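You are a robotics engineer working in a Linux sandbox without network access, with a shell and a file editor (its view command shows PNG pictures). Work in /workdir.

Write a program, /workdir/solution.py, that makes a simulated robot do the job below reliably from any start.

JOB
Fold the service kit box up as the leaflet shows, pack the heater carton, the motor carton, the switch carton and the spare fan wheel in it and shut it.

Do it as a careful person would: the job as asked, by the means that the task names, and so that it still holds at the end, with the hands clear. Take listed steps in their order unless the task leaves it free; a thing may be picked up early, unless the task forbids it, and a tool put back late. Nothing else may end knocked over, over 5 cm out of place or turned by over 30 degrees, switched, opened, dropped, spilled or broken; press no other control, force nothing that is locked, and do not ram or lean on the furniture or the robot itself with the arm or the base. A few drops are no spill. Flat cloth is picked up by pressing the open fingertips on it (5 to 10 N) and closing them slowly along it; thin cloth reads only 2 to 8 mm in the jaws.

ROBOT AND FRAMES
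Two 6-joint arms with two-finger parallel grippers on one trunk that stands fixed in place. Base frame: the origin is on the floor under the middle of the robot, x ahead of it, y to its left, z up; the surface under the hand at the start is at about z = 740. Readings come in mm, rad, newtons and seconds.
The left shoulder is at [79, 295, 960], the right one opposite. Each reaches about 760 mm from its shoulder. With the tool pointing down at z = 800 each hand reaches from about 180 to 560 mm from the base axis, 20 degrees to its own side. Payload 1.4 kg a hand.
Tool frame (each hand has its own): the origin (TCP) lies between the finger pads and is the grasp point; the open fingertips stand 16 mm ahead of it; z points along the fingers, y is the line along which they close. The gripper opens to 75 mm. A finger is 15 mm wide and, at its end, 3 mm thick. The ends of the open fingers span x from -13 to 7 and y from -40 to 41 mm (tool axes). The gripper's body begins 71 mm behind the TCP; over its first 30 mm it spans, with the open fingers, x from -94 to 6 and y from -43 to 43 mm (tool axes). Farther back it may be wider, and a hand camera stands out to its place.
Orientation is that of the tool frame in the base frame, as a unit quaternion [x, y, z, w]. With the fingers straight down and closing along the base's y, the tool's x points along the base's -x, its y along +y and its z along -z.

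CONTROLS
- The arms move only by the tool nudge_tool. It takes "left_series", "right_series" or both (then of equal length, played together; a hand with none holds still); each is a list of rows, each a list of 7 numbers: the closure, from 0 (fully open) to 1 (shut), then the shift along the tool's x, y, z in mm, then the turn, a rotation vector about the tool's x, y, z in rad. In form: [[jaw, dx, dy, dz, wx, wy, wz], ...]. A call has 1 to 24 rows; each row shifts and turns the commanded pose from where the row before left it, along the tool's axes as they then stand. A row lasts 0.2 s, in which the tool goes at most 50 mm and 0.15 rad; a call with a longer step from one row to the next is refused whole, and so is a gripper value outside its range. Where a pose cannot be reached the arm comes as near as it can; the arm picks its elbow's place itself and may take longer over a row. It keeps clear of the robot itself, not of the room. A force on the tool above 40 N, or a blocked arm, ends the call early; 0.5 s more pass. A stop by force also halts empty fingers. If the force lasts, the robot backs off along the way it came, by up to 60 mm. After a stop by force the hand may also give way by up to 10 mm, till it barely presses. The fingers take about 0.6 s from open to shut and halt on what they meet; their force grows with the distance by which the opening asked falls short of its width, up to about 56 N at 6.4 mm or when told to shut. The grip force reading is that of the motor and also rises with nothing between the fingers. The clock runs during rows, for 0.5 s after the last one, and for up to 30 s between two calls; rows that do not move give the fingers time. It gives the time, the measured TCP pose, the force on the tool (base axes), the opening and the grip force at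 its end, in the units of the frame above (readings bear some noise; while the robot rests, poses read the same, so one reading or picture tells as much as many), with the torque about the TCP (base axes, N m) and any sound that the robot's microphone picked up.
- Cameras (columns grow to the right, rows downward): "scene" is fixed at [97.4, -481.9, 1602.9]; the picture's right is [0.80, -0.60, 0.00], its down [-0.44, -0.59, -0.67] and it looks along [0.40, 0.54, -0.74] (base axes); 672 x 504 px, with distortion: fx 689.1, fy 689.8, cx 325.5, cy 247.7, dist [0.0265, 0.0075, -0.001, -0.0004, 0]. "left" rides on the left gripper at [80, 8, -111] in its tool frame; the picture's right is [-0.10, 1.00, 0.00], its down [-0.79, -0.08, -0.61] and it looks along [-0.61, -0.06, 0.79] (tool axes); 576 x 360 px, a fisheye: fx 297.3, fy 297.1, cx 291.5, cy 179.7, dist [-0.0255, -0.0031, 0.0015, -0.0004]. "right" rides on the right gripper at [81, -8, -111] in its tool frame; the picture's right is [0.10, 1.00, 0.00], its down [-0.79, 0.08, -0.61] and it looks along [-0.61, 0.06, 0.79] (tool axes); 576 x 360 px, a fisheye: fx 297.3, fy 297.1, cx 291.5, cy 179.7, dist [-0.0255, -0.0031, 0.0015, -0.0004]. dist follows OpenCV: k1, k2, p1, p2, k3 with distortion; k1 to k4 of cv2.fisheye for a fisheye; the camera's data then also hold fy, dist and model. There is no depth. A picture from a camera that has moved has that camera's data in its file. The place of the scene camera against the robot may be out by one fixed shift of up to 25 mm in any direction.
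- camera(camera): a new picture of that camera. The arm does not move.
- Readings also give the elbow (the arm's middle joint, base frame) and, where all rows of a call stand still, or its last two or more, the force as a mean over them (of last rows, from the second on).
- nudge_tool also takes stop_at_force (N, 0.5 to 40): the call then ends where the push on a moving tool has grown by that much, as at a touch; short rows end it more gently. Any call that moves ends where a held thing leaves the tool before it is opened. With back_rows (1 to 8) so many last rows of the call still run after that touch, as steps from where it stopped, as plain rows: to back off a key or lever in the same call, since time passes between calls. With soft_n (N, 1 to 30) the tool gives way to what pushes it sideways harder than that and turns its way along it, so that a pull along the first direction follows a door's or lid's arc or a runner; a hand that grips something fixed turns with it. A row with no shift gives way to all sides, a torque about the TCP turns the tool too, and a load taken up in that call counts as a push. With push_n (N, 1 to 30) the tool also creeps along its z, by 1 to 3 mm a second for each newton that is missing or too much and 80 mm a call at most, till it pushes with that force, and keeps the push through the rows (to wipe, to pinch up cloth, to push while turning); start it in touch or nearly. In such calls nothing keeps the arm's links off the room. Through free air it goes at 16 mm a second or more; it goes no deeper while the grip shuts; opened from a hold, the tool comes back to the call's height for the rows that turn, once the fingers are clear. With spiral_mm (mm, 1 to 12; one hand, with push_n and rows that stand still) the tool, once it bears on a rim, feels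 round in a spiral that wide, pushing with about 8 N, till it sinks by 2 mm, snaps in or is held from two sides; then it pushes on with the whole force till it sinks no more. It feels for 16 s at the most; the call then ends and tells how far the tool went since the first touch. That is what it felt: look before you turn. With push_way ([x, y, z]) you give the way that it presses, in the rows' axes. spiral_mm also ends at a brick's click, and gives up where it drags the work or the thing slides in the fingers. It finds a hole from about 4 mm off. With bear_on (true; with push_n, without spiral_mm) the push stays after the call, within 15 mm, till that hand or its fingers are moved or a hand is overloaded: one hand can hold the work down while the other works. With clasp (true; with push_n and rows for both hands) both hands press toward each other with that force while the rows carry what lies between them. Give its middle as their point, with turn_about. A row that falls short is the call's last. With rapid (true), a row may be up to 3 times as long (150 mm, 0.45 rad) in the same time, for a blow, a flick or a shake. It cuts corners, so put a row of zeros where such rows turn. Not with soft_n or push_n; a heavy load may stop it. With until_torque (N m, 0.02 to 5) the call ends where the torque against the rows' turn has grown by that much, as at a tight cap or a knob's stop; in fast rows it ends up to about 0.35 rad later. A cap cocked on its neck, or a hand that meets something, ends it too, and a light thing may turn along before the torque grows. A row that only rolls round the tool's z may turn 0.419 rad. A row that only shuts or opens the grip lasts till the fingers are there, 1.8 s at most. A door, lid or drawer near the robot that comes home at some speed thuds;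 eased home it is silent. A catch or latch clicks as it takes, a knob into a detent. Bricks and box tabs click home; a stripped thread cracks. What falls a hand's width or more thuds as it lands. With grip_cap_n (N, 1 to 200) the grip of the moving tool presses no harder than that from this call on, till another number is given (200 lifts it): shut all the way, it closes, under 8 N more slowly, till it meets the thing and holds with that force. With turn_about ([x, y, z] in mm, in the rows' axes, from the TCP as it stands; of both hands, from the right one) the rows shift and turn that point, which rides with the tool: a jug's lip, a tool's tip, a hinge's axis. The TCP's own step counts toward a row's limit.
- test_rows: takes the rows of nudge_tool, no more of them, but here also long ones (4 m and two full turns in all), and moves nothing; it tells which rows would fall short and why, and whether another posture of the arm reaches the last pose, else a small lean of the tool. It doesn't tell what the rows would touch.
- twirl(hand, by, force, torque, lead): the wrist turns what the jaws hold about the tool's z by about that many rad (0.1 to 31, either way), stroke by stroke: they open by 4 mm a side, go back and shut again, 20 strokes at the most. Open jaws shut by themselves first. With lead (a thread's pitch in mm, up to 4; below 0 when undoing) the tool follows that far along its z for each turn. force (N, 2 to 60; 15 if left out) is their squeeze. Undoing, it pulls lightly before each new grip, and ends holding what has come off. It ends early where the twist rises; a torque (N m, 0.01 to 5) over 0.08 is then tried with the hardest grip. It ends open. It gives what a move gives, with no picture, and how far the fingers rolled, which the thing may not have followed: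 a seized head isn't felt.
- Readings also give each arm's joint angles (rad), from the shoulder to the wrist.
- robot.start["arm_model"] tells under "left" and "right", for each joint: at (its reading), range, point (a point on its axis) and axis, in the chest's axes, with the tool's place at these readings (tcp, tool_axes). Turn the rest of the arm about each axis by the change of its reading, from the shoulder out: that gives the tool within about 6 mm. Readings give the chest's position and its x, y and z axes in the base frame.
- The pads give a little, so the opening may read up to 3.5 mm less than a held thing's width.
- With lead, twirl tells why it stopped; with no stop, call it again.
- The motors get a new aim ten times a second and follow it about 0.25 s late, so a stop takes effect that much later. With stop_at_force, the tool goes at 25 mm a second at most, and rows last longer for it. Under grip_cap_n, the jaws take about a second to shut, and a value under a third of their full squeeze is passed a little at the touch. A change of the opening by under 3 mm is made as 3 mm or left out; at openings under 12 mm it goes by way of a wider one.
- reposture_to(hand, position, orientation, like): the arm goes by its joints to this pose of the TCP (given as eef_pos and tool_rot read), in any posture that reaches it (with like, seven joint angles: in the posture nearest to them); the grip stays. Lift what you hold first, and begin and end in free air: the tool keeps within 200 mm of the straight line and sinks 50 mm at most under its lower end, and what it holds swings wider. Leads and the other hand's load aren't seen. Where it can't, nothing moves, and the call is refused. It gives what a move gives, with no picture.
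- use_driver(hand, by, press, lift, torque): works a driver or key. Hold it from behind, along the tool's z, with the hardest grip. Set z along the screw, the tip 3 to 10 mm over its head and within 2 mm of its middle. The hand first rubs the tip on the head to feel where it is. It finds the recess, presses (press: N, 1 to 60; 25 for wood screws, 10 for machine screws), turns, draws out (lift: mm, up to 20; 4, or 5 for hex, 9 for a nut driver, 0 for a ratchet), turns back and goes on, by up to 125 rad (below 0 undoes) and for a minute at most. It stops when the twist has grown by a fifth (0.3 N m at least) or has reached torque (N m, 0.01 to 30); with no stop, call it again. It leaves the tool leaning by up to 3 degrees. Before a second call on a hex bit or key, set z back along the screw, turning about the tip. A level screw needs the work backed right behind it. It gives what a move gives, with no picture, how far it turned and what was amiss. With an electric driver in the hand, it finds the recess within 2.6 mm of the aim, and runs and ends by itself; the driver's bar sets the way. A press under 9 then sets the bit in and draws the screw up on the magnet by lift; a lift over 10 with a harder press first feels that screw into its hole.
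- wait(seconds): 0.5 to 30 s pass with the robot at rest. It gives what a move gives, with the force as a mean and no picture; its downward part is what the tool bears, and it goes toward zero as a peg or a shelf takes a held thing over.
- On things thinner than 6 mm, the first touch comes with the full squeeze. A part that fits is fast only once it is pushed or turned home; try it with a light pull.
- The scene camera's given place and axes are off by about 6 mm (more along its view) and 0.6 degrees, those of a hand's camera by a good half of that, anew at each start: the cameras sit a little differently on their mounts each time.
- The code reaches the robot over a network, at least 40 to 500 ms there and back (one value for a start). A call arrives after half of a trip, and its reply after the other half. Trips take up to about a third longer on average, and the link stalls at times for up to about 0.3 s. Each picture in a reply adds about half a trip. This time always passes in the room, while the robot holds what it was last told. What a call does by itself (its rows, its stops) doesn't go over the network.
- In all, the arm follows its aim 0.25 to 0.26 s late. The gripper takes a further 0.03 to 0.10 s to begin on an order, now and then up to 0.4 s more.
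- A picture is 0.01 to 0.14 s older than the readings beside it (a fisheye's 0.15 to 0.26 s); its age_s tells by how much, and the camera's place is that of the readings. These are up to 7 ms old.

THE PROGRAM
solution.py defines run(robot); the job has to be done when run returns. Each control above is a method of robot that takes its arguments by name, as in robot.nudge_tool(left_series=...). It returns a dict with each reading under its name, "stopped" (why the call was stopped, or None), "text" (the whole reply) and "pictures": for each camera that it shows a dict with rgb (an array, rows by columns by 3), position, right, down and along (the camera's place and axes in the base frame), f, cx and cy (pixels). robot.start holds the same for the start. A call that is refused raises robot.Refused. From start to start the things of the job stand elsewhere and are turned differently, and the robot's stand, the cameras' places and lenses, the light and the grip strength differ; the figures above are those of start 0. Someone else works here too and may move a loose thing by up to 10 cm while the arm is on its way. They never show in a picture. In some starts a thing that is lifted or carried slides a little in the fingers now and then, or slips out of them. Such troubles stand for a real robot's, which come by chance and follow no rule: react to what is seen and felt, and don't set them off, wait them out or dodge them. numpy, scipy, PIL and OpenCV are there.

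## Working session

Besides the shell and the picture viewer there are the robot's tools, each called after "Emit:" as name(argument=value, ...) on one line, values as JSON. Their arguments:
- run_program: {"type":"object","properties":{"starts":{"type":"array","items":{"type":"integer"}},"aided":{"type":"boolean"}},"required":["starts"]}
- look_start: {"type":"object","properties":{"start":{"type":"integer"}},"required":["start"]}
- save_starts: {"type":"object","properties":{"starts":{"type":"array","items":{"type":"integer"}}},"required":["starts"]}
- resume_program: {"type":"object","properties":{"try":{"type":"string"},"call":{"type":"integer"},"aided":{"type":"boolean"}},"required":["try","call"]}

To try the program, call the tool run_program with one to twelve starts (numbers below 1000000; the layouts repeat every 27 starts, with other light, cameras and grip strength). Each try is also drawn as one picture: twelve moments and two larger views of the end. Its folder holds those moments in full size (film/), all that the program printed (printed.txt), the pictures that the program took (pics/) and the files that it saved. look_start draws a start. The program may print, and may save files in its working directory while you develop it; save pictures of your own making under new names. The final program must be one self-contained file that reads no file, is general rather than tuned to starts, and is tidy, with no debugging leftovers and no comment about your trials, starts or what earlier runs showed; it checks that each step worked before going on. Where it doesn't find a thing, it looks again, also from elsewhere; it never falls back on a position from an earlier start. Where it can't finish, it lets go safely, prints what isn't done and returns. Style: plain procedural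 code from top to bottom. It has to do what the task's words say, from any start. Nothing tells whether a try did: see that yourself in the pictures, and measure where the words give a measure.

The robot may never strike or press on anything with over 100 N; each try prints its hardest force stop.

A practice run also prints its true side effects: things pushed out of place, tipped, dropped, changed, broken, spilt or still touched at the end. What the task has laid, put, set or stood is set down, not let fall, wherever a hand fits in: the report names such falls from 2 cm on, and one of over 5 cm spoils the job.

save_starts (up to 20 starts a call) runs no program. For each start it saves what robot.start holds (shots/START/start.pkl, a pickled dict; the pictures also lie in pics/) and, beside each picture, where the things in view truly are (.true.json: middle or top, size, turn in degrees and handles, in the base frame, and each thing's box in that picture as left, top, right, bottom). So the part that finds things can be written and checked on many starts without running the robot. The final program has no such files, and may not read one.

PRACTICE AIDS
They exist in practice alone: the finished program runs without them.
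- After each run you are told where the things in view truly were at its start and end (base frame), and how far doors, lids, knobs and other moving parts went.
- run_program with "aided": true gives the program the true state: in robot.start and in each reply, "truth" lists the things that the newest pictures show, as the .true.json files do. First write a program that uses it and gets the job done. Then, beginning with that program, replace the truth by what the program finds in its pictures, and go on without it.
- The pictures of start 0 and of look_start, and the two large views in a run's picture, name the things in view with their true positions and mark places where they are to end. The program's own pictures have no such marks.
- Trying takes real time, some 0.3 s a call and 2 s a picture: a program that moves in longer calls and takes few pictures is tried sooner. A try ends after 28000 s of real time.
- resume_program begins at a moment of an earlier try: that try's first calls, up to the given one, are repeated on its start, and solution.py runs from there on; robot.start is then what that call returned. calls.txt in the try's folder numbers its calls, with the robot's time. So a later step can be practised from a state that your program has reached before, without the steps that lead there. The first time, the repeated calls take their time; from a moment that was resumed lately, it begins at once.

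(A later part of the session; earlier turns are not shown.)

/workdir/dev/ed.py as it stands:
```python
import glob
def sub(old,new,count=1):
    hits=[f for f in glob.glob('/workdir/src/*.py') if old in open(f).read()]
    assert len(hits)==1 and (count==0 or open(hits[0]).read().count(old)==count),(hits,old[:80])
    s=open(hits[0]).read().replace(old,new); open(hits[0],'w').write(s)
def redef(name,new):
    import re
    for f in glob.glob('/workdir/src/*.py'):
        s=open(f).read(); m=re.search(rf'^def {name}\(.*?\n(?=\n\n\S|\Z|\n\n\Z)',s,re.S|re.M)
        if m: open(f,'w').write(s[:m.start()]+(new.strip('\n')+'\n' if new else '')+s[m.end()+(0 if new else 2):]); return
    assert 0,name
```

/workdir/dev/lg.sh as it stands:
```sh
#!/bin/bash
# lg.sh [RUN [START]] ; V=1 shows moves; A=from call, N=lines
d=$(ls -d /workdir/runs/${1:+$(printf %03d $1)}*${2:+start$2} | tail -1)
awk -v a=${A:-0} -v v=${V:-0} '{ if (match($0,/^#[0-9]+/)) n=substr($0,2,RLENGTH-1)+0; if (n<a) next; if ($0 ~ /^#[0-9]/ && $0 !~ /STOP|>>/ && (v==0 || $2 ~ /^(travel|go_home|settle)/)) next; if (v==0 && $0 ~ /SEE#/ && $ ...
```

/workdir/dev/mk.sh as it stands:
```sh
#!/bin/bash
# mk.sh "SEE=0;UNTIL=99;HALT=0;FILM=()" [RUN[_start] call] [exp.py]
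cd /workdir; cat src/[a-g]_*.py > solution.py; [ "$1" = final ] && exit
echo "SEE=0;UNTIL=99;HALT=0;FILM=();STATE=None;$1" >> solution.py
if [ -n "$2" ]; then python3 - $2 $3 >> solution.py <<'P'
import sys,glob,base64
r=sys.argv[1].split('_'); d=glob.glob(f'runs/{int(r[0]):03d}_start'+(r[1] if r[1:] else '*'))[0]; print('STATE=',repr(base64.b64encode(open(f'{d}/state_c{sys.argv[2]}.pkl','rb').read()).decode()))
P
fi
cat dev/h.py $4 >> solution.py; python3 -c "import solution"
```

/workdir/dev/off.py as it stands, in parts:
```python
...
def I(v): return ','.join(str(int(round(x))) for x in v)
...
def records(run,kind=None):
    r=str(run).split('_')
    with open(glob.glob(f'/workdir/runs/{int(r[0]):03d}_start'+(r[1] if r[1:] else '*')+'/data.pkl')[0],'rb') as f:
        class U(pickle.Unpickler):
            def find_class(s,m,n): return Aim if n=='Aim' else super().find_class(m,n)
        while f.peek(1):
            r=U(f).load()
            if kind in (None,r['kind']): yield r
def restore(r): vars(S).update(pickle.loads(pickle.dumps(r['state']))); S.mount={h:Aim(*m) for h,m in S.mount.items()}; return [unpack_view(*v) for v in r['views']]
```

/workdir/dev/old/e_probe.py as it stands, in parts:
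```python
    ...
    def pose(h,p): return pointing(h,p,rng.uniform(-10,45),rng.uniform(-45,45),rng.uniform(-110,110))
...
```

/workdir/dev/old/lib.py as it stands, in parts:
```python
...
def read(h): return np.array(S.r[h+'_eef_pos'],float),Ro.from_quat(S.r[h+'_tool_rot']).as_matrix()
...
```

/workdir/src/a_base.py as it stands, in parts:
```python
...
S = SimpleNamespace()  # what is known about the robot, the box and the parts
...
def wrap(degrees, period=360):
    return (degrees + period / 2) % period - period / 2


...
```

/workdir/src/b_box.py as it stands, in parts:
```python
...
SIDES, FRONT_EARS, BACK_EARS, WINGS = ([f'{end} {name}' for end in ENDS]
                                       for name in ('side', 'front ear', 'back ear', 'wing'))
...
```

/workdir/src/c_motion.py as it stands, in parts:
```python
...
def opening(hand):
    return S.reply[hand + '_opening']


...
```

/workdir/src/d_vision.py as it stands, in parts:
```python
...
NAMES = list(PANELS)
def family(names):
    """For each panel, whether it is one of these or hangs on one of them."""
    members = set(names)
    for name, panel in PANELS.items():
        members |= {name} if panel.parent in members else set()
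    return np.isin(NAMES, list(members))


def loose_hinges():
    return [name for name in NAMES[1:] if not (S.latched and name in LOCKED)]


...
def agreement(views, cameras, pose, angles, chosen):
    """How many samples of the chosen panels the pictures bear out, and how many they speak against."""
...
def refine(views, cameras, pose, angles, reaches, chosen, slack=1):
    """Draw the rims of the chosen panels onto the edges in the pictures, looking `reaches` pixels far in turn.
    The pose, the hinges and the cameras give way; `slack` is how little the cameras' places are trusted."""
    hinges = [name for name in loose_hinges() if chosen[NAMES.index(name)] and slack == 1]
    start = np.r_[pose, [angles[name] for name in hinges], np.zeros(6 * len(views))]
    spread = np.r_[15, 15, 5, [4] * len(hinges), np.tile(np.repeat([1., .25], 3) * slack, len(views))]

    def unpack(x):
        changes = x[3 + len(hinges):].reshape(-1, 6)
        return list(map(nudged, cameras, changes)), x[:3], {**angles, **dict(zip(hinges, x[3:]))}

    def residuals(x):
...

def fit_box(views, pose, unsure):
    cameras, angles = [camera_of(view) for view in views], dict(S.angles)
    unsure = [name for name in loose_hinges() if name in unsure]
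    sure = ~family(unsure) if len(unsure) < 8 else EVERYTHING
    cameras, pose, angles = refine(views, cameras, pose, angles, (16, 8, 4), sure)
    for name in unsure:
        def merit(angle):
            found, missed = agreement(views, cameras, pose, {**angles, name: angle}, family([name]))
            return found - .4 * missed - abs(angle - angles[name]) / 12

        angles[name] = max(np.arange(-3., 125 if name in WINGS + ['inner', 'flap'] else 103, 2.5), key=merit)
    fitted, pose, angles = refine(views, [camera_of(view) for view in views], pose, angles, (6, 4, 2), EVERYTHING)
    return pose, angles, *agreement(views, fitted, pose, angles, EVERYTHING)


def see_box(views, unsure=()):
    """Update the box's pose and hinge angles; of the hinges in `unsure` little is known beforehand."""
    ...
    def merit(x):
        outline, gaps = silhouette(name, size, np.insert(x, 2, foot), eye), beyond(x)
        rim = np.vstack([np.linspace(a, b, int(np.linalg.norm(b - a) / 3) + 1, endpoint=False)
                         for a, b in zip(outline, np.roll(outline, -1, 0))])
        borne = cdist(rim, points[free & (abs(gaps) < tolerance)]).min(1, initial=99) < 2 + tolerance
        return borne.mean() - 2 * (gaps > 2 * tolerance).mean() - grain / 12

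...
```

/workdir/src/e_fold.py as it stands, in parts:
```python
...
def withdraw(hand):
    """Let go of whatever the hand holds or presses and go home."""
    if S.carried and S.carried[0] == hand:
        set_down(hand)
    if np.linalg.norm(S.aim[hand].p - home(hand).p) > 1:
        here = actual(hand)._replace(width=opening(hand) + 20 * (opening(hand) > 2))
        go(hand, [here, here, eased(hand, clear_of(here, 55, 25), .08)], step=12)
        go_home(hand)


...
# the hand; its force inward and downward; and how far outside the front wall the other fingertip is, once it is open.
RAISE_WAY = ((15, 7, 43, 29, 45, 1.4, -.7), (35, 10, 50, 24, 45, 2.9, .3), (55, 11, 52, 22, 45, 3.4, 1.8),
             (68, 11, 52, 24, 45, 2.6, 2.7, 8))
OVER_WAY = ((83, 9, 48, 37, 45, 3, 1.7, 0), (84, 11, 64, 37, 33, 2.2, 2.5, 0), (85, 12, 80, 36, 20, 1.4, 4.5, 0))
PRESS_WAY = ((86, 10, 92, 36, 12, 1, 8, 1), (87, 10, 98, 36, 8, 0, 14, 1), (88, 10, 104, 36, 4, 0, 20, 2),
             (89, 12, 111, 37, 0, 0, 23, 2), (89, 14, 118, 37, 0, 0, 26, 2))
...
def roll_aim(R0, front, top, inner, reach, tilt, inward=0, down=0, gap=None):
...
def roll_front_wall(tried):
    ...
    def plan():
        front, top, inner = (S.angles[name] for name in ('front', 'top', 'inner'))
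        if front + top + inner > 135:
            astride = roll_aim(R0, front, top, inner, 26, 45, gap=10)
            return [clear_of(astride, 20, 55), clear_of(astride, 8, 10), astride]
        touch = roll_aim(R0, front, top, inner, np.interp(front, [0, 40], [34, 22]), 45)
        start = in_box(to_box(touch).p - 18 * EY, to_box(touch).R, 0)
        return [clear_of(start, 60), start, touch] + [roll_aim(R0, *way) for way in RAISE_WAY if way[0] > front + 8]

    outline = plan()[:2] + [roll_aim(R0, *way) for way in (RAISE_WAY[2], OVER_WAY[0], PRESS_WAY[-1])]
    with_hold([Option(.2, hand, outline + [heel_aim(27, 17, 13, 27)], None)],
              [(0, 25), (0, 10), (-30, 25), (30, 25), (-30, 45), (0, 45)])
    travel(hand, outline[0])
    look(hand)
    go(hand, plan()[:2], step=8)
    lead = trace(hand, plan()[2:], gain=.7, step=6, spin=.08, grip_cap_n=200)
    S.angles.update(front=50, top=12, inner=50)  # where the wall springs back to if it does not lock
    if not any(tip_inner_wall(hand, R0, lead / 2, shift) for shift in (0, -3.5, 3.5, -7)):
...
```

```bash
cd /workdir; for r in 104_start25 101_start8 102_start25 101_start0 097_start7; do echo $r; awk '/=== lock the front wall try 0/{f=1} f&&/SEE#.*look|roll_front_wall:[0-9]+<|tip_inner/{print; n++} n>8{exit}' runs/$r/log.txt | grep -v -E 'OPT|travel' | sed -E 's/(tip_inner_wall|roll_front_wall|look):[0-9]+<[a-z_]+//' | cut -c1-120; done; V=1 A=212 N=44 X='with_hold|OPT' dev/lg.sh 104 8
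```

```text
104_start25
   SEE#441  383,40,-75  err [-0.4, 0.7, 0.0] 
#442  l:59,-180,4 e1,-1,1 F0,0,1 o0 g41 | 
#443  l:57,-163,3 e-1,-1,-1 F0,0,0 o0 g41 | 
#444  l:59,-139,38 e0,-1,-4 F-1,0,-3 o0 g40 | front=13 top=6 inner=39
#445  l:58,-118,57 e0,-3,-4 F-2,-5,1 o0 g41 | front=29 top=10 inner=51
#446  l:58,-92,68 e1,-2,-5 F0,-2,-1 o0 g41 | front=57 top=8 inner=43
#447  l:57,-85,66 e-1,0,-1 F4,-1,5 o34 g0 | front=69 inner=45 NS=77 NFE=83
#448  l:58,-62,67 e-1,0,-3 F1,-2,1 o41 g0 | front=86 inner=40 NFE=88 FFE=88
101_start8
   SEE#529  379,-55,83 FS=90 err [-11.7, -3.4, 0.3] FS=90/80 BAD
#530  r:58,-176,14 e0,1,2 F4,0,2 o0 g36 | 
#531  r:58,-161,10 e0,-2,-2 F-1,-1,-1 o0 g35 | 
#532  r:58,-139,40 e0,-2,-2 F-3,-2,-2 o0 g35 | front=10 top=7 inner=45
#533  r:57,-118,57 e-1,-3,-3 F3,-3,1 o0 g36 | front=22 top=11 inner=56
#534  r:60,-92,67 e1,-2,-5 F-1,-3,0 o0 g35 | front=41 inner=61
#535  r:58,-86,65 e1,-1,-2 F2,-2,2 o34 g0 | front=57 top=10 inner=55
#536  r:58,-62,66 e0,0,-4 F1,-2,0 o41 g0 | front=78 inner=49 NS=77 NFE=86 FS=78 FFE=86
102_start25
   SEE#467  407,34,-86  err [0.3, 1.3, -0.1] 
#468  l:58,-179,8 e0,0,2 F2,0,1 o0 g34 | 
#469  l:58,-162,7 e0,-1,0 F-1,0,0 o0 g34 | 
#470  l:59,-140,39 e0,-2,-2 F-1,-2,-1 o0 g34 | front=10 top=7 inner=43
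#471  l:59,-117,57 e1,-3,-3 F0,-4,0 o0 g34 | front=24 top=13 inner=56
#472  l:59,-91,69 e1,-1,-3 F-2,-2,1 o0 g34 | front=47 inner=58
#473  l:58,-86,65 e1,-1,0 F0,-2,4 o34 g1 | front=64 top=9 inner=52
#474  l:58,-61,66 e0,1,-3 F1,-2,1 o41 g0 | front=86 top=7 inner=43 NFE=88 FS=76
101_start0
   SEE#393  401,55,-78 NFE=79 err [-3.7, -3.4, 0.0] 
#394  l:58,-180,7 e0,-1,1 F1,-1,0 o0 g42 | 
#395  l:57,-162,6 e-1,-2,-1 F-1,0,0 o0 g43 | 
#396  l:58,-140,40 e-1,-3,-2 F-3,-3,-2 o0 g43 | front=12 top=7 inner=44
#397  l:57,-118,57 e-2,-4,-3 F-1,-3,0 o0 g42 | front=28 top=12 inner=57
#398  l:61,-91,67 e1,-2,-5 F-1,-4,0 o0 g43 | front=62 top=8 inner=44
#399  l:59,-87,64 e2,-3,-2 F3,-2,2 o33 g0 | front=72 NS=76 NFE=84
#400  l:58,-63,67 e1,-2,-3 F1,-2,0 o41 g0 | front=89 top=6 inner=41 NFE=89 FFE=89
097_start7
   SEE#364  404,52,-81  err [-4.8, -2.0, 0.5]  BAD
#365  l:59,-182,4 e1,-3,0 F3,0,3 o0 g39 | 
#366  l:58,-163,2 e0,-2,-2 F4,0,2 o0 g39 | 
#367  l:58,-140,38 e0,-2,-4 F0,-2,-2 o0 g38 | front=13 top=7 inner=41
#368  l:57,-117,59 e-1,-3,-3 F-3,-4,0 o0 g39 | front=31 top=11 inner=51
#369  l:60,-91,66 e2,-2,-6 F1,-3,1 o0 g39 | front=62 top=7 inner=39
#370  l:57,-88,63 e0,-3,-4 F0,-3,2 o34 g0 | front=74 NFE=86
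#371  l:58,-62,66 e0,-1,-5 F-1,-2,0 o41 g0 | front=91 NFE=91
#212 ratchet<raise_inner_wall r:22,-151,-3 e7,-3,-5 F-1,-1,17 o44 g10
#213 ratchet<raise_inner_wall r:19,-142,16 e4,0,-3 F4,-2,16 o42 g14 | top=4 inner=40
#214 ratchet<raise_inner_wall r:16,-148,17 e1,0,-1 F-3,2,-1 o62 g0 | top=-0 inner=15
   SEE#216 look<ratchet 396,-34,83 top=3 inner=9 err [-1.8, 0.9, 0.7] inner=9/15
#217 ratchet<raise_inner_wall r:21,-151,-3 e6,-4,-5 F2,0,18 o62 g0
#218 ratchet<raise_inner_wall r:21,-150,-3 e6,-3,-5 F-1,0,17 o44 g10
#219 ratchet<raise_inner_wall r:18,-142,16 e3,0,-3 F2,0,16 o41 g10 | top=2 inner=58
#220 ratchet<raise_inner_wall r:16,-148,16 e1,0,-2 F-2,2,-1 o62 g0 | top=0 inner=26
   SEE#222 look<ratchet 387,-37,83 inner=28 err [-9.2, 0, 0.8]  BAD
#223 ratchet<raise_inner_wall r:7,-145,79 e0,-1,-3 F-3,1,-2 o62 g0
   SEE#233 review 394,-38,82 inner=15 NS=2 err [-2.3, -1.1, 0.2] inner=15/26 BAD
=== fold the inner try 1 (call 233, step 3)
   SEE#238 look<ratchet 391,-37,83 top=8 inner=18 FS=61 err [-5.6, -0.3, 0.9] top=8/0 inner=18/26 BAD
#239 ratchet<raise_inner_wall r:1,-146,26 e1,0,2 F2,-1,2 o62 g0
#240 ratchet<raise_inner_wall r:6,-151,-3 e6,-4,-5 F0,-1,20 o62 g0
#241 ratchet<raise_inner_wall r:6,-147,-3 e6,-2,-6 F3,-1,18 o43 g2
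#242 ratchet<raise_inner_wall r:2,-140,14 e2,1,-4 F2,1,15 o37 g11 | top=2 inner=70
#243 ratchet<raise_inner_wall r:0,-147,16 e0,1,-2 F-1,1,1 o62 g0 | top=0 inner=34
   SEE#245 look<ratchet 388,-37,83 inner=30 err [-8.6, 0.6, 0.8] top=6/0 BAD
#246 ratchet<raise_inner_wall r:-2,-150,79 e1,-3,-4 F1,-1,-2 o62 g0
   SEE#253 review 394,-39,82 inner=20 FS=65 FFE=-1 err [-2.8, -0.9, 0.2] top=9/0 inner=20/34 BAD
=== fold the near side try 0 (call 253, step 3)
   SEE#257 look<ratchet 396,-34,83 FFE=2 err [0, 3.9, 0.8] top=9/0 inner=20/34 BAD
#258 ratchet<raise_side r:108,-34,26 e-1,1,3 F1,-2,2 o65 g0
#259 ratchet<raise_side r:112,-35,1 e1,0,-1 F1,-2,19 o65 g0
#260 ratchet<raise_side r:118,-35,1 e7,0,0 F1,0,20 o47 g9
#261 ratchet<raise_side r:113,-35,15 e7,0,-2 F1,-2,14 o44 g10 | NS=39
#262 ratchet<raise_side r:111,-35,17 e0,0,0 F-4,5,-2 o65 g0 | NS=16
   SEE#264 look<ratchet 394,-31,84 NS=14 err [-0.8, 5.5, 0.8] top=9/0 inner=20/34 BAD
#265 ratchet<raise_side r:112,-35,1 e2,0,-1 F1,0,22 o65 g0
#266 ratchet<raise_side r:112,-35,1 e3,0,-1 F4,0,17 o58 g14
#267 ratchet<raise_side r:108,-34,15 e-2,1,-5 F3,-5,15 o45 g14 | NS=45
#268 ratchet<raise_side r:112,-36,17 e0,-1,0 F-3,2,-1 o65 g0 | NS=19
   SEE#270 look<ratchet 394,-31,84 NS=20 err [-1, 4.6, 1.2] top=9/0 inner=20/34 BAD
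#271 ratchet<raise_side r:112,-35,1 e2,0,-1 F1,0,18 o62 g0
#272 ratchet<raise_side r:112,-35,1 e3,0,-1 F2,-2,19 o62 g11
#273 ratchet<raise_side r:107,-34,14 e-4,1,-7 F-1,-2,13 o45 g11 | NS=48
#274 ratchet<raise_side r:112,-35,17 e1,0,0 F-3,5,-2 o66 g0 | NS=22
   SEE#276 look<ratchet 395,-32,85 NS=27 err [-1, 4.2, 1.7] top=9/0 inner=20/34 NS=27/22 BAD
#277 ratchet<raise_side r:112,-35,1 e4,0,0 F1,-2,19 o61 g0
#278 ratchet<raise_side r:110,-35,1 e3,0,-1 F1,-1,19 o49 g9
#279 ratchet<raise_side r:106,-35,13 e0,0,-4 F3,-5,15 o42 g9 | NS=61
#280 ratchet<raise_side r:111,-37,17 e0,-2,0 F-1,1,-2 o66 g0 | NS=29
   SEE#282 look<ratchet 399,-31,85 NS=29 err [-0.8, 3.6, 1.3] top=9/0 inner=20/34 BAD
```

```bash
cd /workdir; grep -E 'CAL|blank| fit ' runs/104_start8/log.txt | cut -c1-170; grep -E 'SEE#' runs/104_start8/log.txt | awk '{print $1,$2,$3}' > /tmp/a; grep -E 'SEE#' runs/104_start8/log.txt | sed -E 's/.*err (\[[^]]*\]).*/\1/' > /tmp/b; paste /tmp/a /tmp/b | sed -E 's/:[0-9]+</</' | head -62 | awk 'NR%2==0'; sed -n 345,523p src/d_vision.py
```

```text
##### step 0 find the blank and the parts (call 0) t=0
=== measure the blank try 0 (call 0, step 0)
   fit left 198 414,194,115
   fit left 101 407,203,115
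   fit right 158 377,176,122
   fit right 38 366,148,119
   blank 414,194,115
#22 travel:529<sight_blank l:21,100,150 e0,0,0 F4,0,1 o75 g0 | 
#25 travel:529<sight_blank l:20,101,98 e-1,1,-2 F2,-1,0 o75 g0 | 
#28 travel:529<sight_blank l:13,101,91 e-8,0,-9 F-2,1,1 o75 g0 | 
#29 travel:529<sight_blank l:19,100,100 e-2,0,0 F-2,0,-1 o75 g0 | 
#32 travel:529<sight_blank l:21,101,80 e0,0,0 F-2,0,0 o75 g0 | 
#36 go_home:547<sight_blank l:-40,115,204 e-1,2,-1 F0,0,0 o75 g0 | 
   fit left 160 414,184,114
   fit left 143 403,209,114
   fit left 141 419,184,115
   fit left 102 405,187,116
   fit left 191 417,176,114
#40 travel:529<sight_blank r:-125,-54,151 e-1,-1,1 F-9,-6,-3 o75 g0 | 
#43 travel:529<sight_blank r:-98,-38,97 e0,-1,-3 F3,4,0 o75 g0 | 
#46 travel:529<sight_blank r:-116,-48,101 e-1,0,1 F5,3,-1 o75 g0 | 
#49 travel:529<sight_blank r:-22,10,75 e0,0,-5 F-6,-2,0 o75 g0 | 
#53 go_home:547<sight_blank r:-275,-395,205 e2,-2,0 F1,-2,1 o75 g0 | 
   fit right 184 434,183,118
   fit right 76 431,202,120
   fit right 150 426,184,119
   fit right 94 440,174,118
   fit right 142 372,167,121
   CAL [424.5 185.5 116.6] off [ 0.5 -1.5] 116.0 -1,0,2,-35,10,11/-12,-3,0 8,7,2,-23,35,-18/-5,-8,-1
##### step 1 clear the table round the blank (call 66) t=88
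=== measure the blank at the working place try 0 (call 171, step 2)
   blank 395,-34,82
#172 travel:529<sight_blank l:8,105,151 e1,1,1 F-1,0,0 o74 g0 | 
#175 travel:529<sight_blank l:7,105,97 e0,0,-3 F-2,-2,0 o74 g0 | 
#178 travel:529<sight_blank l:7,105,100 e0,0,0 F1,0,0 o74 g0 | 
#181 travel:529<sight_blank l:7,104,78 e0,0,-2 F-2,1,0 o74 g0 | 
#185 go_home:547<sight_blank l:108,301,201 e1,-1,-4 F0,-1,-1 o74 g0 | 
   fit left 115 400,-36,82
   fit left 78 396,-33,82
   fit left 99 404,-30,84
   fit left -57 439,-49,90
   fit left 169 400,-33,82
#189 travel:529<sight_blank r:-6,5,152 e0,0,2 F6,-7,-2 o75 g0 | 
#192 travel:529<sight_blank r:-7,3,98 e0,-2,-2 F-2,5,-1 o75 g0 | 
#195 travel:529<sight_blank r:-8,5,100 e-1,0,0 F-6,5,-1 o75 g0 | 
#198 travel:529<sight_blank r:-8,5,78 e-1,0,-2 F-5,4,-1 o75 g0 | 
#202 go_home:547<sight_blank r:32,-252,202 e1,1,-3 F-1,0,0 o75 g0 | 
   fit right 86 397,-34,82
   fit right 39 401,-22,84
   fit right 108 396,-36,82
   fit right 46 395,-34,82
   fit right 132 392,-37,82
   CAL [397.5 -32.9  82.1] off [ 0.5 -0.9] 82.0 0,1,0,-34,12,12/-13,-3,0 8,8,-7,-18,37,-17/-5,-8,-4
SEE#90 review<finish 420,185,117	[-4.1, -0.9, 0.7]
SEE#127 look<ratchet 424,185,116	[-0.7, -0.3, 0.4]
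SEE#140 look<ratchet 419,185,115	[1.2, 1.7, 0.4]
SEE#154 review<finish 411,179,114	[-3.1, -1.2, 0.9]
SEE#171 review<finish 395,-34,82	[-2.5, -0.6, 0.0]
SEE#216 look<ratchet 396,-34,83	[-1.8, 0.9, 0.7]
SEE#233 review<finish 394,-38,82	[-2.3, -1.1, 0.2]
SEE#245 look<ratchet 388,-37,83	[-8.6, 0.6, 0.8]
SEE#257 look<ratchet 396,-34,83	[0.0, 3.9, 0.8]
SEE#270 look<ratchet 394,-31,84	[-1.0, 4.6, 1.2]
SEE#282 look<ratchet 399,-31,85	[-0.8, 3.6, 1.3]
SEE#294 look<ratchet 400,-31,87	[-2.1, 2.6, 0.6]
SEE#309 look<push 404,-28,87	[1.1, 5.8, 0.8]
SEE#335 look<push 405,-34,88	[0.4, 1.1, 0.6]
SEE#361 look<push 402,-36,86	[-1.0, -1.1, 0.3]
SEE#388 look<push 405,-36,87	[1.1, -1.4, 0.7]
SEE#415 look<push 403,-33,88	[-0.9, 1.8, 1.6]
SEE#442 look<push 401,-36,88	[-2.6, -0.9, 2.2]
SEE#469 look<push 404,-30,88	[0.4, 5.1, 1.5]
SEE#491 look<push 402,-34,88	[-1.4, 2.1, 0.9]
SEE#513 look<roll_front_wall 398,-39,87	[-4.3, -3.5, 0.9]
SEE#547 look<shift_box 438,-84,122	[-6.1, 10.6, 1.1]
SEE#564 look<shift_box 397,-53,81	[-3.6, -2.0, 0.4]
SEE#584 look<roll_front_wall 397,-29,82	[-3.5, 4.0, 0.6]
SEE#613 look<roll_front_wall 397,-36,82	[-3.8, -2.5, 0.7]
SEE#646 look<roll_front_wall 396,-34,81	[-4.2, -0.0, -0.1]


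def fit_part(name, size, view, pixels, free, foot):
    """The pose of a part that accounts best for a patch, and the share of its outline that the patch bears out."""
    eye, points = camera_of(view).p, seen_at(view, pixels, foot)
    grain = max(np.linalg.norm(seen_at(view, pixels + way, foot) - points, axis=1).mean() for way in np.eye(2))
    tolerance = 1 + grain

    def beyond(x):
        outline = silhouette(name, size, np.insert(x, 2, foot), eye)
        edges = np.roll(outline, -1, 0) - outline
        normals = edges[:, ::-1] * (1, -1) / np.linalg.norm(edges, axis=1)[:, None]
        gaps = ((points[:, None] - outline) * normals).sum(2).max(1) + grain / 2
        return np.where(free, gaps, np.maximum(gaps, 0))

    def merit(x):
        outline, gaps = silhouette(name, size, np.insert(x, 2, foot), eye), beyond(x)
        rim = np.vstack([np.linspace(a, b, int(np.linalg.norm(b - a) / 3) + 1, endpoint=False)
                         for a, b in zip(outline, np.roll(outline, -1, 0))])
        borne = cdist(rim, points[free & (abs(gaps) < tolerance)]).min(1, initial=99) < 2 + tolerance
        return borne.mean() - 2 * (gaps > 2 * tolerance).mean() - grain / 12

    def fitted(x, tolerances):
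        for step in tolerances:
            x = solve(beyond, x, x, np.array([20., 20, 20]), 1, step, 2)
        return x

    middle, _, heading = cv2.minAreaRect(np.float32(seen_at(view, pixels, foot + size[2] * (1 if name == WHEEL else .5))))
    starts = [np.r_[middle + shift * size[0] * turn(UP, angle)[:2, 0], angle] for shift in (0, -.25, .25)
              for angle in ([0] if name == WHEEL else heading + np.arange(0, 180, 45))]
    x = fitted(max((fitted(start, (10, 4)) for start in starts), key=merit), (tolerance, tolerance / 2))
    return merit(x), np.insert(x, 2, foot)


def sight_part(name, views, foot=None):
    """The best sighting of a part in these pictures: merit, pose and size, as a carton may lie on its side."""
    length, width, height = PARTS[name].size
    sightings = [(0, None, None)]
    for view in views:
        for pixels, free in colour_patches(name, view):
            points = seen_at(view, pixels, (foot or TABLE) + height)
            middle, extent = points.mean(0), np.ptp(points, axis=0).max()
            if 150 < middle[0] < 900 and abs(middle[1]) < 700 and .5 * width < extent < length + 70:
                level = foot or TABLE + CARD * (card_gap(np.array([[*middle, TABLE + CARD]])) < 1)
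                for size, doubt in [((length, width, height), 0), ((length, height, width), .15)][:1 + (name != WHEEL)]:
                    merit, pose = fit_part(name, size, view, pixels, free, level)
                    sightings.append((merit - doubt, pose, size))
    return max(sightings, key=lambda sighting: sighting[0])


def see_part(name, views):
    """Note where a part lies, or forget it if the pictures do not show it. Less is needed to see it in its old place."""
    merit, pose, size = sight_part(name, views)
    before = S.parts.pop(name, None)
    if merit > .35 or merit > .15 and before is not None and np.linalg.norm((pose - before)[:2]) < 25:
        if before is not None:
            pose[3] = before[3] + wrap(pose[3] - before[3], 180) * (name != WHEEL)
        S.parts[name], S.sizes[name] = pose, size
    return name in S.parts


def table_is_free(points):
    """Whether the first pictures show bare table, or the blank on it, at and round these points."""
    ring = [(22 * cos(a), 22 * sin(a), 0) for a in range(0, 360, 45)]
    points = (points[points[:, 2] < TABLE + 1, None] + ring).reshape(-1, 3)
    return np.max([sample(view.table + view.card, project(view, camera_of(view), points))
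                   for view in S.first_views], 0).min() > .5


def scan_table(shift=0):
    """Pictures of the whole table within reach."""
    views = []
    for hand in HANDS:
        go_home(other(hand))
        for x, lean in ((290, 0), (400, 27)):
            travel(hand, Aim(np.array([x + abs(shift) / 3, (230 + shift) * SIDE[hand], 975]),
                             turn(EY, -lean) @ frame(-UP, -EX), 75))
            views.append(snap(hand))
    go_home(HANDS[1])
    return views


def find_part(name):
    for shift in (0, 150, -130):
        if name in S.parts or see_part(name, scan_table(shift)):
            return
    raise Trouble(f'the {name} is nowhere to be seen')


# ---------------------------------------------------------------- the first look round

def fit_blank(view, poses):
    """The camera's pose and that of the blank as one picture shows its flat panels, and how well it bears them out."""
    fits, flat = [], ~family([name for name in NAMES if S.angles[name]])
    for pose in poses:
        pose = search_poses([view], pose, (45, 45, 9), (5, 5, 3))[0]
        cameras, pose, _ = refine([view], [camera_of(view)], pose, S.angles, (20, 12, 6, 3, 2), flat, 20)
        found, missed = agreement([view], cameras, pose, S.angles, flat)
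        fits.append((found - missed, cameras[0], pose))
    return max(fits, key=lambda fit: fit[0])


def find_blank():
    for shift in (0, -130, 150):
        views, fits = scan_table(shift), []
        for view in views:
            poses = search_poses([view], (460, 0, 0), (200, 340, 175), (20, 20, 10))
            turned = next(pose for pose in poses if abs(wrap(pose[2] - poses[0][2])) > 100)
            fits.append(fit_blank(view, [poses[0], turned]))
        merit, _, pose = max(fits, key=lambda fit: fit[0])
        if merit > 50:
            return pose, views
    raise GiveUp('the blank is nowhere to be seen')


def sight_blank(hand):
    """Look at the blank from several postures: the joint readings, and the hand's true pose relative to the blank."""
    middle, views, sightings = in_box([0, 55, 0], np.eye(3)).p, [], []
    for lean, side, roll, height in ((10, 0, 0, 150), (30, 25, -60, 100), (5, -25, 60, 100), (35, -10, 20, 80)):
        p = middle + [0, 50 * SIDE[hand], height]
        R = pointing(hand, p, lean, side * SIDE[hand], roll * SIDE[hand])
        toward = unit((shoulder(hand) - p) * (1, 1, 0))
        travel(hand, max((Aim(p + toward * back, R, 75) for back in range(0, 240, 10)),
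                         key=lambda aim: min(.15, freedom(hand, aim), (arm_gap(hand, aim) - 30) / 200)))
        views.append(snap(hand))
    go_home(hand)
    views.append(snap(hand))
    if not S.sightings:
        S.mount[hand] = fit_mount(views)
    for view in views:
        merit, camera, (x, y, heading) = fit_blank(view, [S.pose])
        R, axes = camera.R @ S.mount[hand].R.T, turn(UP, heading)
        if merit > 30:
            sightings.append((hand, view.q, (camera.p - R @ S.mount[hand].p - (x, y, TABLE)) @ axes, axes.T @ R))
    if len(sightings) < 3:
        raise Trouble('the blank was not seen well enough')
    return sightings


def calibrate():
    """Find the errors of the arms' readings from all sightings of the blank, at each place where it has rested."""
    S.angles = {name: angle * (angle > 15) for name, angle in S.angles.items()}
    rests = S.sightings + [(S.pose, sight_blank('left') + sight_blank('right'))]

    def residuals(x):
        errors = dict(zip(HANDS, x[:18].reshape(2, 9)))
        parts = [x[:18] / np.tile([.012, .012, .012, .05, .05, .05, 12, 12, 5], 2)]
        for hand in HANDS:
            p, R = np.array([300, 330 * SIDE[hand], 914]), frame(-UP, -EX)
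            parts.append((corrected(hand, inverse(hand, p, R)[0], errors[hand]).p - p) / 5)
        for pose, (_, sightings) in zip(x[18:].reshape(-1, 3), rests):
            origin, axes = np.r_[pose[:2], TABLE], turn(UP, pose[2])
            for hand, q, p, R in sightings:
                tool = corrected(hand, q, errors[hand])
                parts += [origin + axes @ p - tool.p, turn_vector(axes @ R @ tool.R.T) / .005]
        return np.concatenate(parts)

    start = least_squares(residuals, np.concatenate([np.zeros(18)] + [pose for pose, _ in rests]), x_scale='jac').x
    fit = least_squares(residuals, start, x_scale='jac', loss='soft_l1', f_scale=2)
    if np.percentile(abs(fit.fun[-6 * len(rests[-1][1]):]), 82) > 3.5:
        raise Trouble('the sightings of the blank disagree')
    S.pose, S.errors, S.sightings = fit.x[-3:], dict(zip(HANDS, fit.x[:18].reshape(2, 9))), rests
    for hand in HANDS:
        S.aim[hand] = corrected(hand, inverse(hand, *S.sent[hand])[0])._replace(width=75)


def survey():
    def locate(_):
        S.pose, S.first_views = find_blank()
        calibrate()

    insist('measure the blank', lambda: S.sightings, locate, 3)
    S.mirror = -1 if sin(S.pose[2]) > 0 else 1
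    S.lid_hand = 'right' if S.mirror > 0 else 'left'
    for name in PARTS:
        see_part(name, S.first_views)
    review()
```

```bash
cd /workdir; cat dev/off.py dev/t_box.py; cat dev/show.py | head -30
```

```text
import pickle,glob,sys,json,time
exec(''.join(open(f).read() for f in sorted(glob.glob('/workdir/src/[a-g]_*.py'))))
S.errors={h:np.zeros(9) for h in HANDS}; S.angles=dict.fromkeys(PANELS,0.); S.parts={}; S.sizes={n:p.size for n,p in PARTS.items()}; S.mirror=1; S.carried=None; S.latched=False; S.place=None; S.sightings=[]; S.lid_hand='right'; S.aim={h:home(h) for h in HANDS}; S.jaws=dict.fromkeys(HANDS,0.)
def I(v): return ','.join(str(int(round(x))) for x in v)
def things(k):
    T={}
    for c in ('scene','left','right'):
        t=json.load(open(f'/workdir/shots/{k}/pics/000_{c}.true.json')); T.update({x['name']:x for x in (t.get('things',t) if isinstance(t,dict) else t)})
    return T
def layout(k):
    T=things(k); b=T['service kit box']; S.pose=np.array([*b['centre'][:2],wrap(b['yaw']+90)]); S.mirror=-1 if sin(S.pose[2])>0 else 1; S.lid_hand='right' if S.mirror>0 else 'left'
    S.parts={n:np.array([*T[n]['centre'][:2],TABLE,T[n]['yaw']]) for n in PARTS}; S.angles=dict.fromkeys(PANELS,0.)
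def unpack_view(hand,q,n,lens,png):
    v=as_view(hand,q,dict(zip(('f','fy','cx','cy','dist'),lens),rgb=cv2.imdecode(png,1))); v.n=n; return v
def records(run,kind=None):
    r=str(run).split('_')
    with open(glob.glob(f'/workdir/runs/{int(r[0]):03d}_start'+(r[1] if r[1:] else '*')+'/data.pkl')[0],'rb') as f:
        class U(pickle.Unpickler):
            def find_class(s,m,n): return Aim if n=='Aim' else super().find_class(m,n)
        while f.peek(1):
            r=U(f).load()
            if kind in (None,r['kind']): yield r
def restore(r): vars(S).update(pickle.loads(pickle.dumps(r['state']))); S.mount={h:Aim(*m) for h,m in S.mount.items()}; return [unpack_view(*v) for v in r['views']]
# t_box.py RUN_start [filter] : replays the recorded looks
exec(open('/workdir/dev/off.py').read())
import os
exec(os.environ.get('PATCH',''))
E={'look':[], 'review':[]}; A={'look':[], 'review':[]}; bad=[]; t=time.time()
for run in sys.argv[1].split(','):
  for r in records(run,'box'):
    if r['tpose'] is None: continue
    views=restore(r); S.latched=bool(r['state'].get('latched')); kind='look' if len(views)==1 else 'review'
    if kind=='review' and os.environ.get('K')=='look': last=r['tangles']; continue
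    if 'ratchet' in r['where'] and r['unsure'] and kind=='look': S.angles[r['unsure'][0]]=last.get(r['unsure'][0],0)+12
    last=r['tangles']; S.parts={}; see_box(views,r['unsure']); d=np.r_[S.pose[:2]-r['tpose'][:2],wrap(S.pose[2]-r['tpose'][2])]; E[kind].append(d)
    for n in r['unsure']:
        if n in r['tangles']:
            e=S.angles[n]-r['tangles'][n]; A[kind].append(e)
            if abs(e)>8: bad.append(f"{run}#{r['n']}:{n}={S.angles[n]:.0f}/{r['tangles'][n]:.0f}")
    if abs(d).max()>7: bad.append(f"{run}#{r['n']}:{I(d)}")
for k in E:
    if E[k]: e=np.array(E[k]); print(k,len(e),'mean',e.mean(0).round(1),'rms',np.sqrt((e**2).mean(0)).round(2),'med',np.median(abs(e),0).round(2),'angle med',np.median(np.abs(A[k])).round(1),'p90',np.percentile(np.abs(A[k]),90).round(1))
print(*bad,f'{time.time()-t:.0f}s')
# show.py RUN call[,call..] [scale] [draw] : recorded views (with the true box drawn if draw)
exec(open('/workdir/dev/off.py').read())
run=sys.argv[1]; calls=[int(x) for x in sys.argv[2].split(',')]; sc=float(sys.argv[3]) if len(sys.argv)>3 else 1; ims=[]; seen=set()
for r in records(run):
    if r['n'] in calls and (r['n'],r['views'][0][2]) not in seen:
        seen.add((r['n'],r['views'][0][2]))
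        for v,raw in zip(restore(r),r['views']):
            im=cv2.resize(cv2.imdecode(raw[4],1)[:,:,::-1],None,fx=sc,fy=sc,interpolation=cv2.INTER_CUBIC if sc>1 else cv2.INTER_AREA)
            if len(sys.argv)>4:
                pose,ang=(r['tpose'],{**S.angles,**r['tangles']}) if sys.argv[4]=='t' else fit_box([unpack_view(*x) for x in r['views']],S.pose,r.get('unsure',()))[:2]
                _,px,n,b=visible_rims(v,camera_of(v),placed(pose,ang),EVERYTHING)
                for p,k in zip(px,b): cv2.circle(im,tuple(int(x) for x in ((p+.5)*sc-.5)*4),3,(255,255,0) if k else (0,0,255),-1,16,2)
            cv2.putText(im,str(v.n),(4,16),0,.5,(0,255,255),1); ims.append(im)
c=min(len(ims),max(1,int(1750/ims[0].shape[1]))); ims+=[ims[0]*0]*(-len(ims)%c)
cv2.imwrite('/workdir/v/s.png',np.vstack([np.hstack(ims[i:i+c]) for i in range(0,len(ims),c)]))
```

```bash
cd /workdir; cat > /tmp/tb.py <<'E'
exec(open('/workdir/dev/off.py').read())
import os
FLAT=int(os.environ.get('FLAT',0))
E={'look':[], 'review':[]}; A={'look':[], 'review':[]}; bad=[]; t=time.time()
for run in sys.argv[1].split(','):
  last={}
  for r in records(run,'box'):
    if r['tpose'] is None or r['n']>int(os.environ.get('UPTO',9999)): continue
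    views=restore(r); S.latched=bool(r['state'].get('latched')); kind='look' if len(views)==1 else 'review'
    if FLAT:
        for n,v in r['tangles'].items():
            if abs(v)<2.5 and abs(S.angles[n])<15: S.angles[n]=0
    S.parts={}; see_box(views,r['unsure']); d=np.r_[S.pose[:2]-r['tpose'][:2],wrap(S.pose[2]-r['tpose'][2])]; E[kind].append(d)
    for n in r['unsure']:
        if n in r['tangles']:
            e=S.angles[n]-r['tangles'][n]; A[kind].append(e)
            if abs(e)>8: bad.append(f"{run}#{r['n']}:{n}={S.angles[n]:.0f}/{r['tangles'][n]:.0f}")
    if abs(d).max()>7: bad.append(f"{run}#{r['n']}:{I(d)}")
for k in E:
    if E[k]: e=np.array(E[k]); print(k,len(e),'mean',e.mean(0).round(1),'rms',np.sqrt((e**2).mean(0)).round(2),'med',np.median(abs(e),0).round(2),'angle med',np.median(np.abs(A[k])).round(1),'p90',np.percentile(np.abs(A[k]),90).round(1))
print(*bad,f'{time.time()-t:.0f}s')
E
(UPTO=545 python3 /tmp/tb.py 104_8 > /tmp/o1 &) ; python3 /tmp/tb.py 104_25 > /tmp/o2; cat /tmp/o1 /tmp/o2
cat > /tmp/e.py <<'E'
exec(open('/workdir/dev/ed.py').read())
sub("""    The pose, the hinges and the cameras give way; `slack` is how little the cameras' places are trusted.\"\"\"
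    hinges = [name for name in loose_hinges() if chosen[NAMES.index(name)] and slack == 1]""",
"""    The pose, the bent hinges and the cameras give way; `slack` is how little the cameras' places are trusted.\"\"\"
    hinges = [name for name in loose_hinges() if chosen[NAMES.index(name)] and angles[name]]""")
sub("""def fit_box(views, pose, unsure):""","""def rest_angles(name):
    \"\"\"How a panel may stand when nothing holds it; the front wall is tried together with what hangs on it.\"\"\"
    if name == 'front':
        return [{'front': front, 'top': top, 'inner': inner} for front in range(0, 61, 6)
                for top, inner in ((0, 25), (0, 45), (8, 65), (36, 70))]
    most = 60 if name == 'top' else 125 if name in WINGS + ['flap'] else 103
    return [{name: angle} for angle in (0, *np.arange(5, most, 2.5))]


def fit_box(views, pose, unsure):""")
sub("""        def merit(angle):
            found, missed = agreement(views, cameras, pose, {**angles, name: angle}, family([name]))
            return found - .4 * missed - abs(angle - angles[name]) / 12

        angles[name] = max(np.arange(-3., 125 if name in WINGS + ['inner', 'flap'] else 103, 2.5), key=merit)
""","""        def merit(guess):
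            found, missed = agreement(views, cameras, pose, {**angles, **guess}, family([name]))
            return found - .4 * missed - abs(guess[name] - angles[name]) / 12

        angles.update(max(rest_angles(name), key=merit))
""")
E
python3 /tmp/e.py; (FLAT=1 UPTO=545 python3 /tmp/tb.py 104_8 > /tmp/o1 &) ; FLAT=1 python3 /tmp/tb.py 104_25 > /tmp/o2; cat /tmp/o1 /tmp/o2
```

```text
look 26 mean [-1.4  1.7  0.9] rms [3.08 2.86 1.  ] med [1.15 1.95 0.8 ] angle med 2.8 p90 5.7
review 17 mean [-2.9 -0.7  0.5] rms [3.16 1.55 0.61] med [2.58 0.91 0.58] angle med 1.8 p90 12.8
104_8#222:-9,0,1 104_8#233:inner=15/26 104_8#245:-9,1,1 104_8#253:inner=20/34 104_8#542:front=81/0 104_8#542:top=29/-1 104_8#542:near front ear=87/32 104_8#542:far front ear=102/80 26s
look 49 mean [-0.2 -0.1 -0.1] rms [1.8  1.38 0.35] med [1.03 1.03 0.24] angle med 1.2 p90 6.1
review 33 mean [-1.   1.1 -0.1] rms [1.11 1.14 0.25] med [1.01 1.   0.2 ] angle med 0.7 p90 2.1
104_25#343:-9,0,-1 104_25#956:back=13/4 34s
look 26 mean [-1.5  2.   1. ] rms [3.4  3.64 1.09] med [1.28 1.82 0.88] angle med 2.9 p90 6.1
review 17 mean [-1.9 -0.6  0.6] rms [1.99 1.15 0.65] med [1.69 1.01 0.64] angle med 0.6 p90 13.5
104_8#105:front=18/-0 104_8#105:top=37/-0 104_8#105:inner=70/-0 104_8#222:inner=35/26 104_8#222:-12,-1,1 104_8#245:-9,0,1 104_8#309:2,13,1 104_8#542:top=11/-1 104_8#542:inner=50/64 104_8#542:near front ear=67/32 23s
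look 49 mean [-0.4 -0.   0. ] rms [2.18 1.8  0.37] med [0.86 1.23 0.21] angle med 0.9 p90 8.2
review 33 mean [-0.8  1.  -0.1] rms [0.94 1.14 0.25] med [0.9  0.94 0.21] angle med 0.8 p90 1.9
104_25#210:near side=47/18 104_25#216:near side=49/31 104_25#343:-8,-2,-1 104_25#956:back=13/4 30s
```

```bash
cd /workdir; python3 - <<'E'
exec(open('/workdir/dev/ed.py').read())
sub("for top, inner in ((0, 25), (0, 45), (8, 65), (36, 70))]","for top, inner in ((0, 0), (0, 25), (0, 45), (8, 65), (36, 70))]")
E
python3 dev/show.py 104_8 222,309,513 1 t; cp v/s.png v/s1.png;  python3 dev/show.py 104_25 210,343,216 1 t; python3 -c "
import cv2,numpy as np
cv2.imwrite('v/s.png',np.vstack([cv2.imread('v/s1.png'),cv2.imread('v/s.png')]))"
```

```text
(no output)
```

View /workdir/v/s.png

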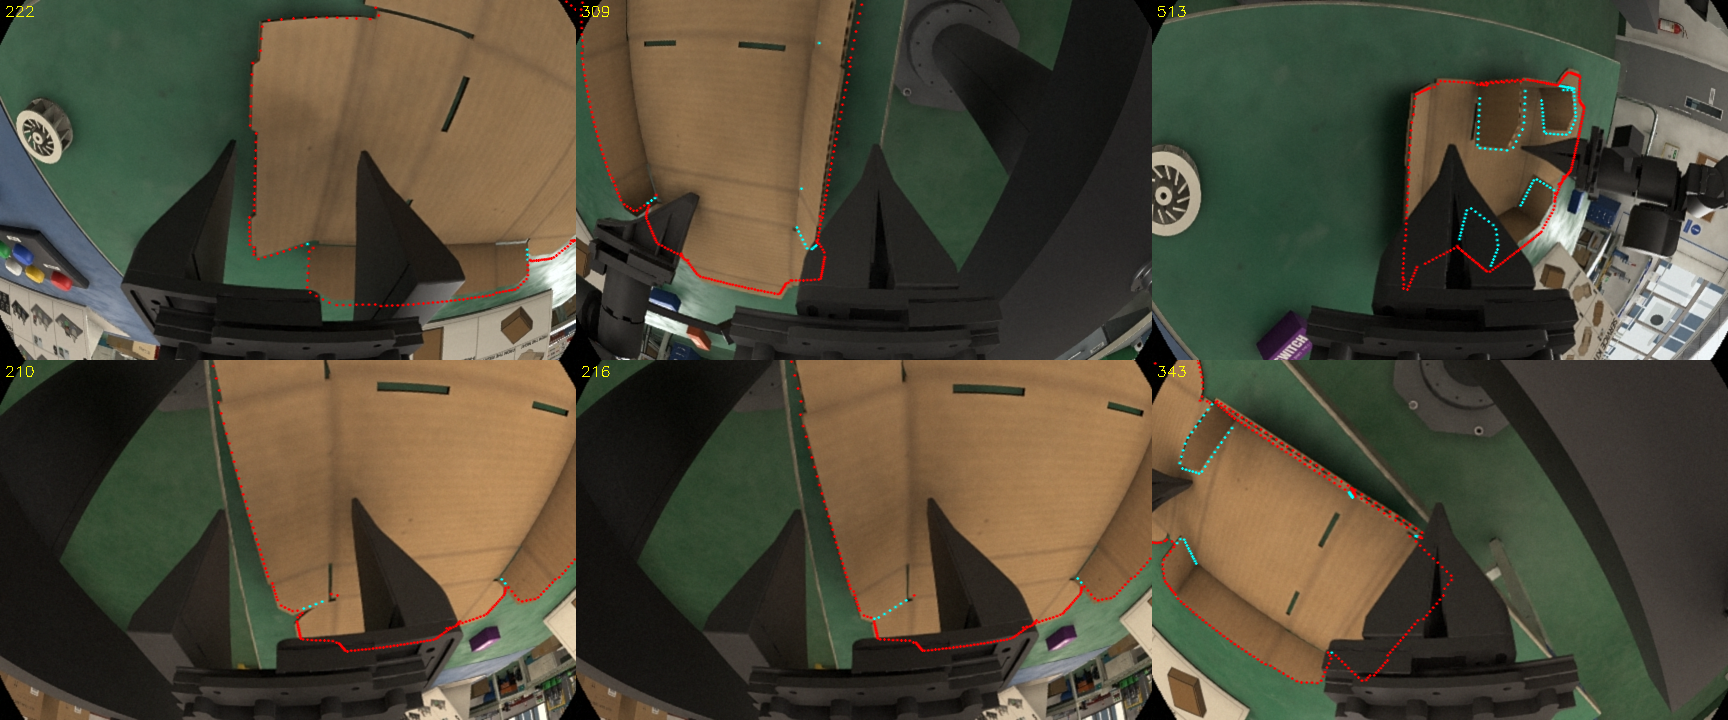

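```bash
cd /workdir; for s in 5 3; do sed -i -E "s/spread = np.r_\[[0-9a-z *]+, [0-9a-z *]+, [0-9a-z.* ]+, \[4\]/spread = np.r_[$s * slack, $s * slack, 2 * slack, [4]/" src/d_vision.py; grep -n 'spread = np.r_' src/d_vision.py; (FLAT=1 UPTO=530 python3 /tmp/tb.py 104_8 > /tmp/o1 &) ; FLAT=1 python3 /tmp/tb.py 104_25 > /tmp/o2; cat /tmp/o1 /tmp/o2; done
```

```text
234:    spread = np.r_[5 * slack, 5 * slack, 2 * slack, [4] * len(hinges), np.tile(np.repeat([1., .25], 3) * slack, len(views))]
look 26 mean [-1.1  1.9  1. ] rms [2.43 3.32 1.08] med [1.47 1.7  0.88] angle med 3.2 p90 6.2
review 16 mean [-1.9 -0.8  0.6] rms [2.   1.   0.66] med [1.64 1.01 0.68] angle med 0.3 p90 2.6
104_8#245:-9,0,1 104_8#276:near side=30/22 104_8#309:2,11,1 17s
look 49 mean [-0.4 -0.1 -0. ] rms [2.01 1.46 0.35] med [0.76 1.21 0.21] angle med 0.9 p90 8.2
review 33 mean [-0.8  1.  -0.1] rms [0.94 1.13 0.25] med [0.92 0.93 0.21] angle med 0.8 p90 2.0
104_25#210:near side=45/18 104_25#216:near side=45/31 104_25#343:-8,-2,-1 104_25#956:back=13/4 29s
234:    spread = np.r_[3 * slack, 3 * slack, 2 * slack, [4] * len(hinges), np.tile(np.repeat([1., .25], 3) * slack, len(views))]
look 26 mean [-1.1  1.7  1. ] rms [2.22 2.83 1.07] med [1.34 1.65 0.85] angle med 2.9 p90 7.2
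review 16 mean [-1.9 -0.8  0.6] rms [1.99 0.94 0.66] med [1.7  0.94 0.68] angle med 0.3 p90 2.6
104_8#245:-7,0,1 104_8#276:near side=32/22 14s
look 49 mean [-0.4 -0.  -0. ] rms [1.92 1.41 0.34] med [0.8  1.17 0.24] angle med 1.0 p90 7.8
review 33 mean [-0.8  1.  -0.1] rms [0.95 1.11 0.25] med [0.91 0.92 0.2 ] angle med 0.8 p90 2.1
104_25#210:near side=44/18 104_25#216:near side=43/31 104_25#343:-8,-2,0 104_25#956:back=13/4 30s
```

```bash
cd /workdir; cat > /tmp/e.py <<'E'
exec(open('/workdir/dev/ed.py').read())
sub("""    spread = np.r_[3 * slack, 3 * slack, 2 * slack, [4] * len(hinges), np.tile(np.repeat([1., .25], 3) * slack, len(views))]""",
"""    spread = np.r_[4, 4, 2, [4] * len(hinges), np.tile(np.repeat([1., .25], 3), len(views))] * slack""")
sub("""RAISE_WAY = ((15, 7, 43, 29, 45, 1.4, -.7), (35, 10, 50, 24, 45, 2.9, .3), (55, 11, 52, 22, 45, 3.4, 1.8),
             (68, 11, 52, 24, 45, 2.6, 2.7, 8))""","""RAISE_WAY = ((4, 3, 40, 14, 45, 1, 0), (15, 5, 42, 15, 45, 1.4, -.7), (35, 8, 46, 18, 45, 2.9, .3),
             (55, 9, 48, 21, 45, 3.4, 1.8), (68, 11, 52, 24, 45, 2.6, 2.7, 8))""")
sub("""        touch = roll_aim(R0, front, top, inner, np.interp(front, [0, 40], [34, 22]), 45)""",
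"""        touch = roll_aim(R0, front, top, min(inner, 18 + front), np.interp(front, [0, 40], [34, 18]), 45)""")
sub("if way[0] > front + 8]","if way[0] > 1.2 * front]")
sub("(RAISE_WAY[2], OVER_WAY[0], PRESS_WAY[-1])","(RAISE_WAY[0], RAISE_WAY[3], OVER_WAY[0], PRESS_WAY[-1])")
sub("20 * (opening(hand) > 2))","20 * (opening(hand) > .8))")
E
python3 /tmp/e.py; grep -n 'o[12] ' runs/104_start25/log.txt | grep -v -E 'shift_box' | head -5 | cut -c1-120; dev/mk.sh "SEE=2;HALT=1;UNTIL=99;FILM=()" 104_8 506
```

```text
542:#622 ratchet:1297<raise_lid_panel r:82,199,3 e-12,3,-11 F-4,0,13 o2 g27 | NW=120
809:#952 lift_lid:1814<tuck_flap r:1,254,31 e1,1,0 F0,0,0 o2 g42 | flap=65
810:#953 lift_lid:1817<tuck_flap r:0,146,180 e0,6,0 F3,4,-2 o2 g42 | lid=5 flap=46
```

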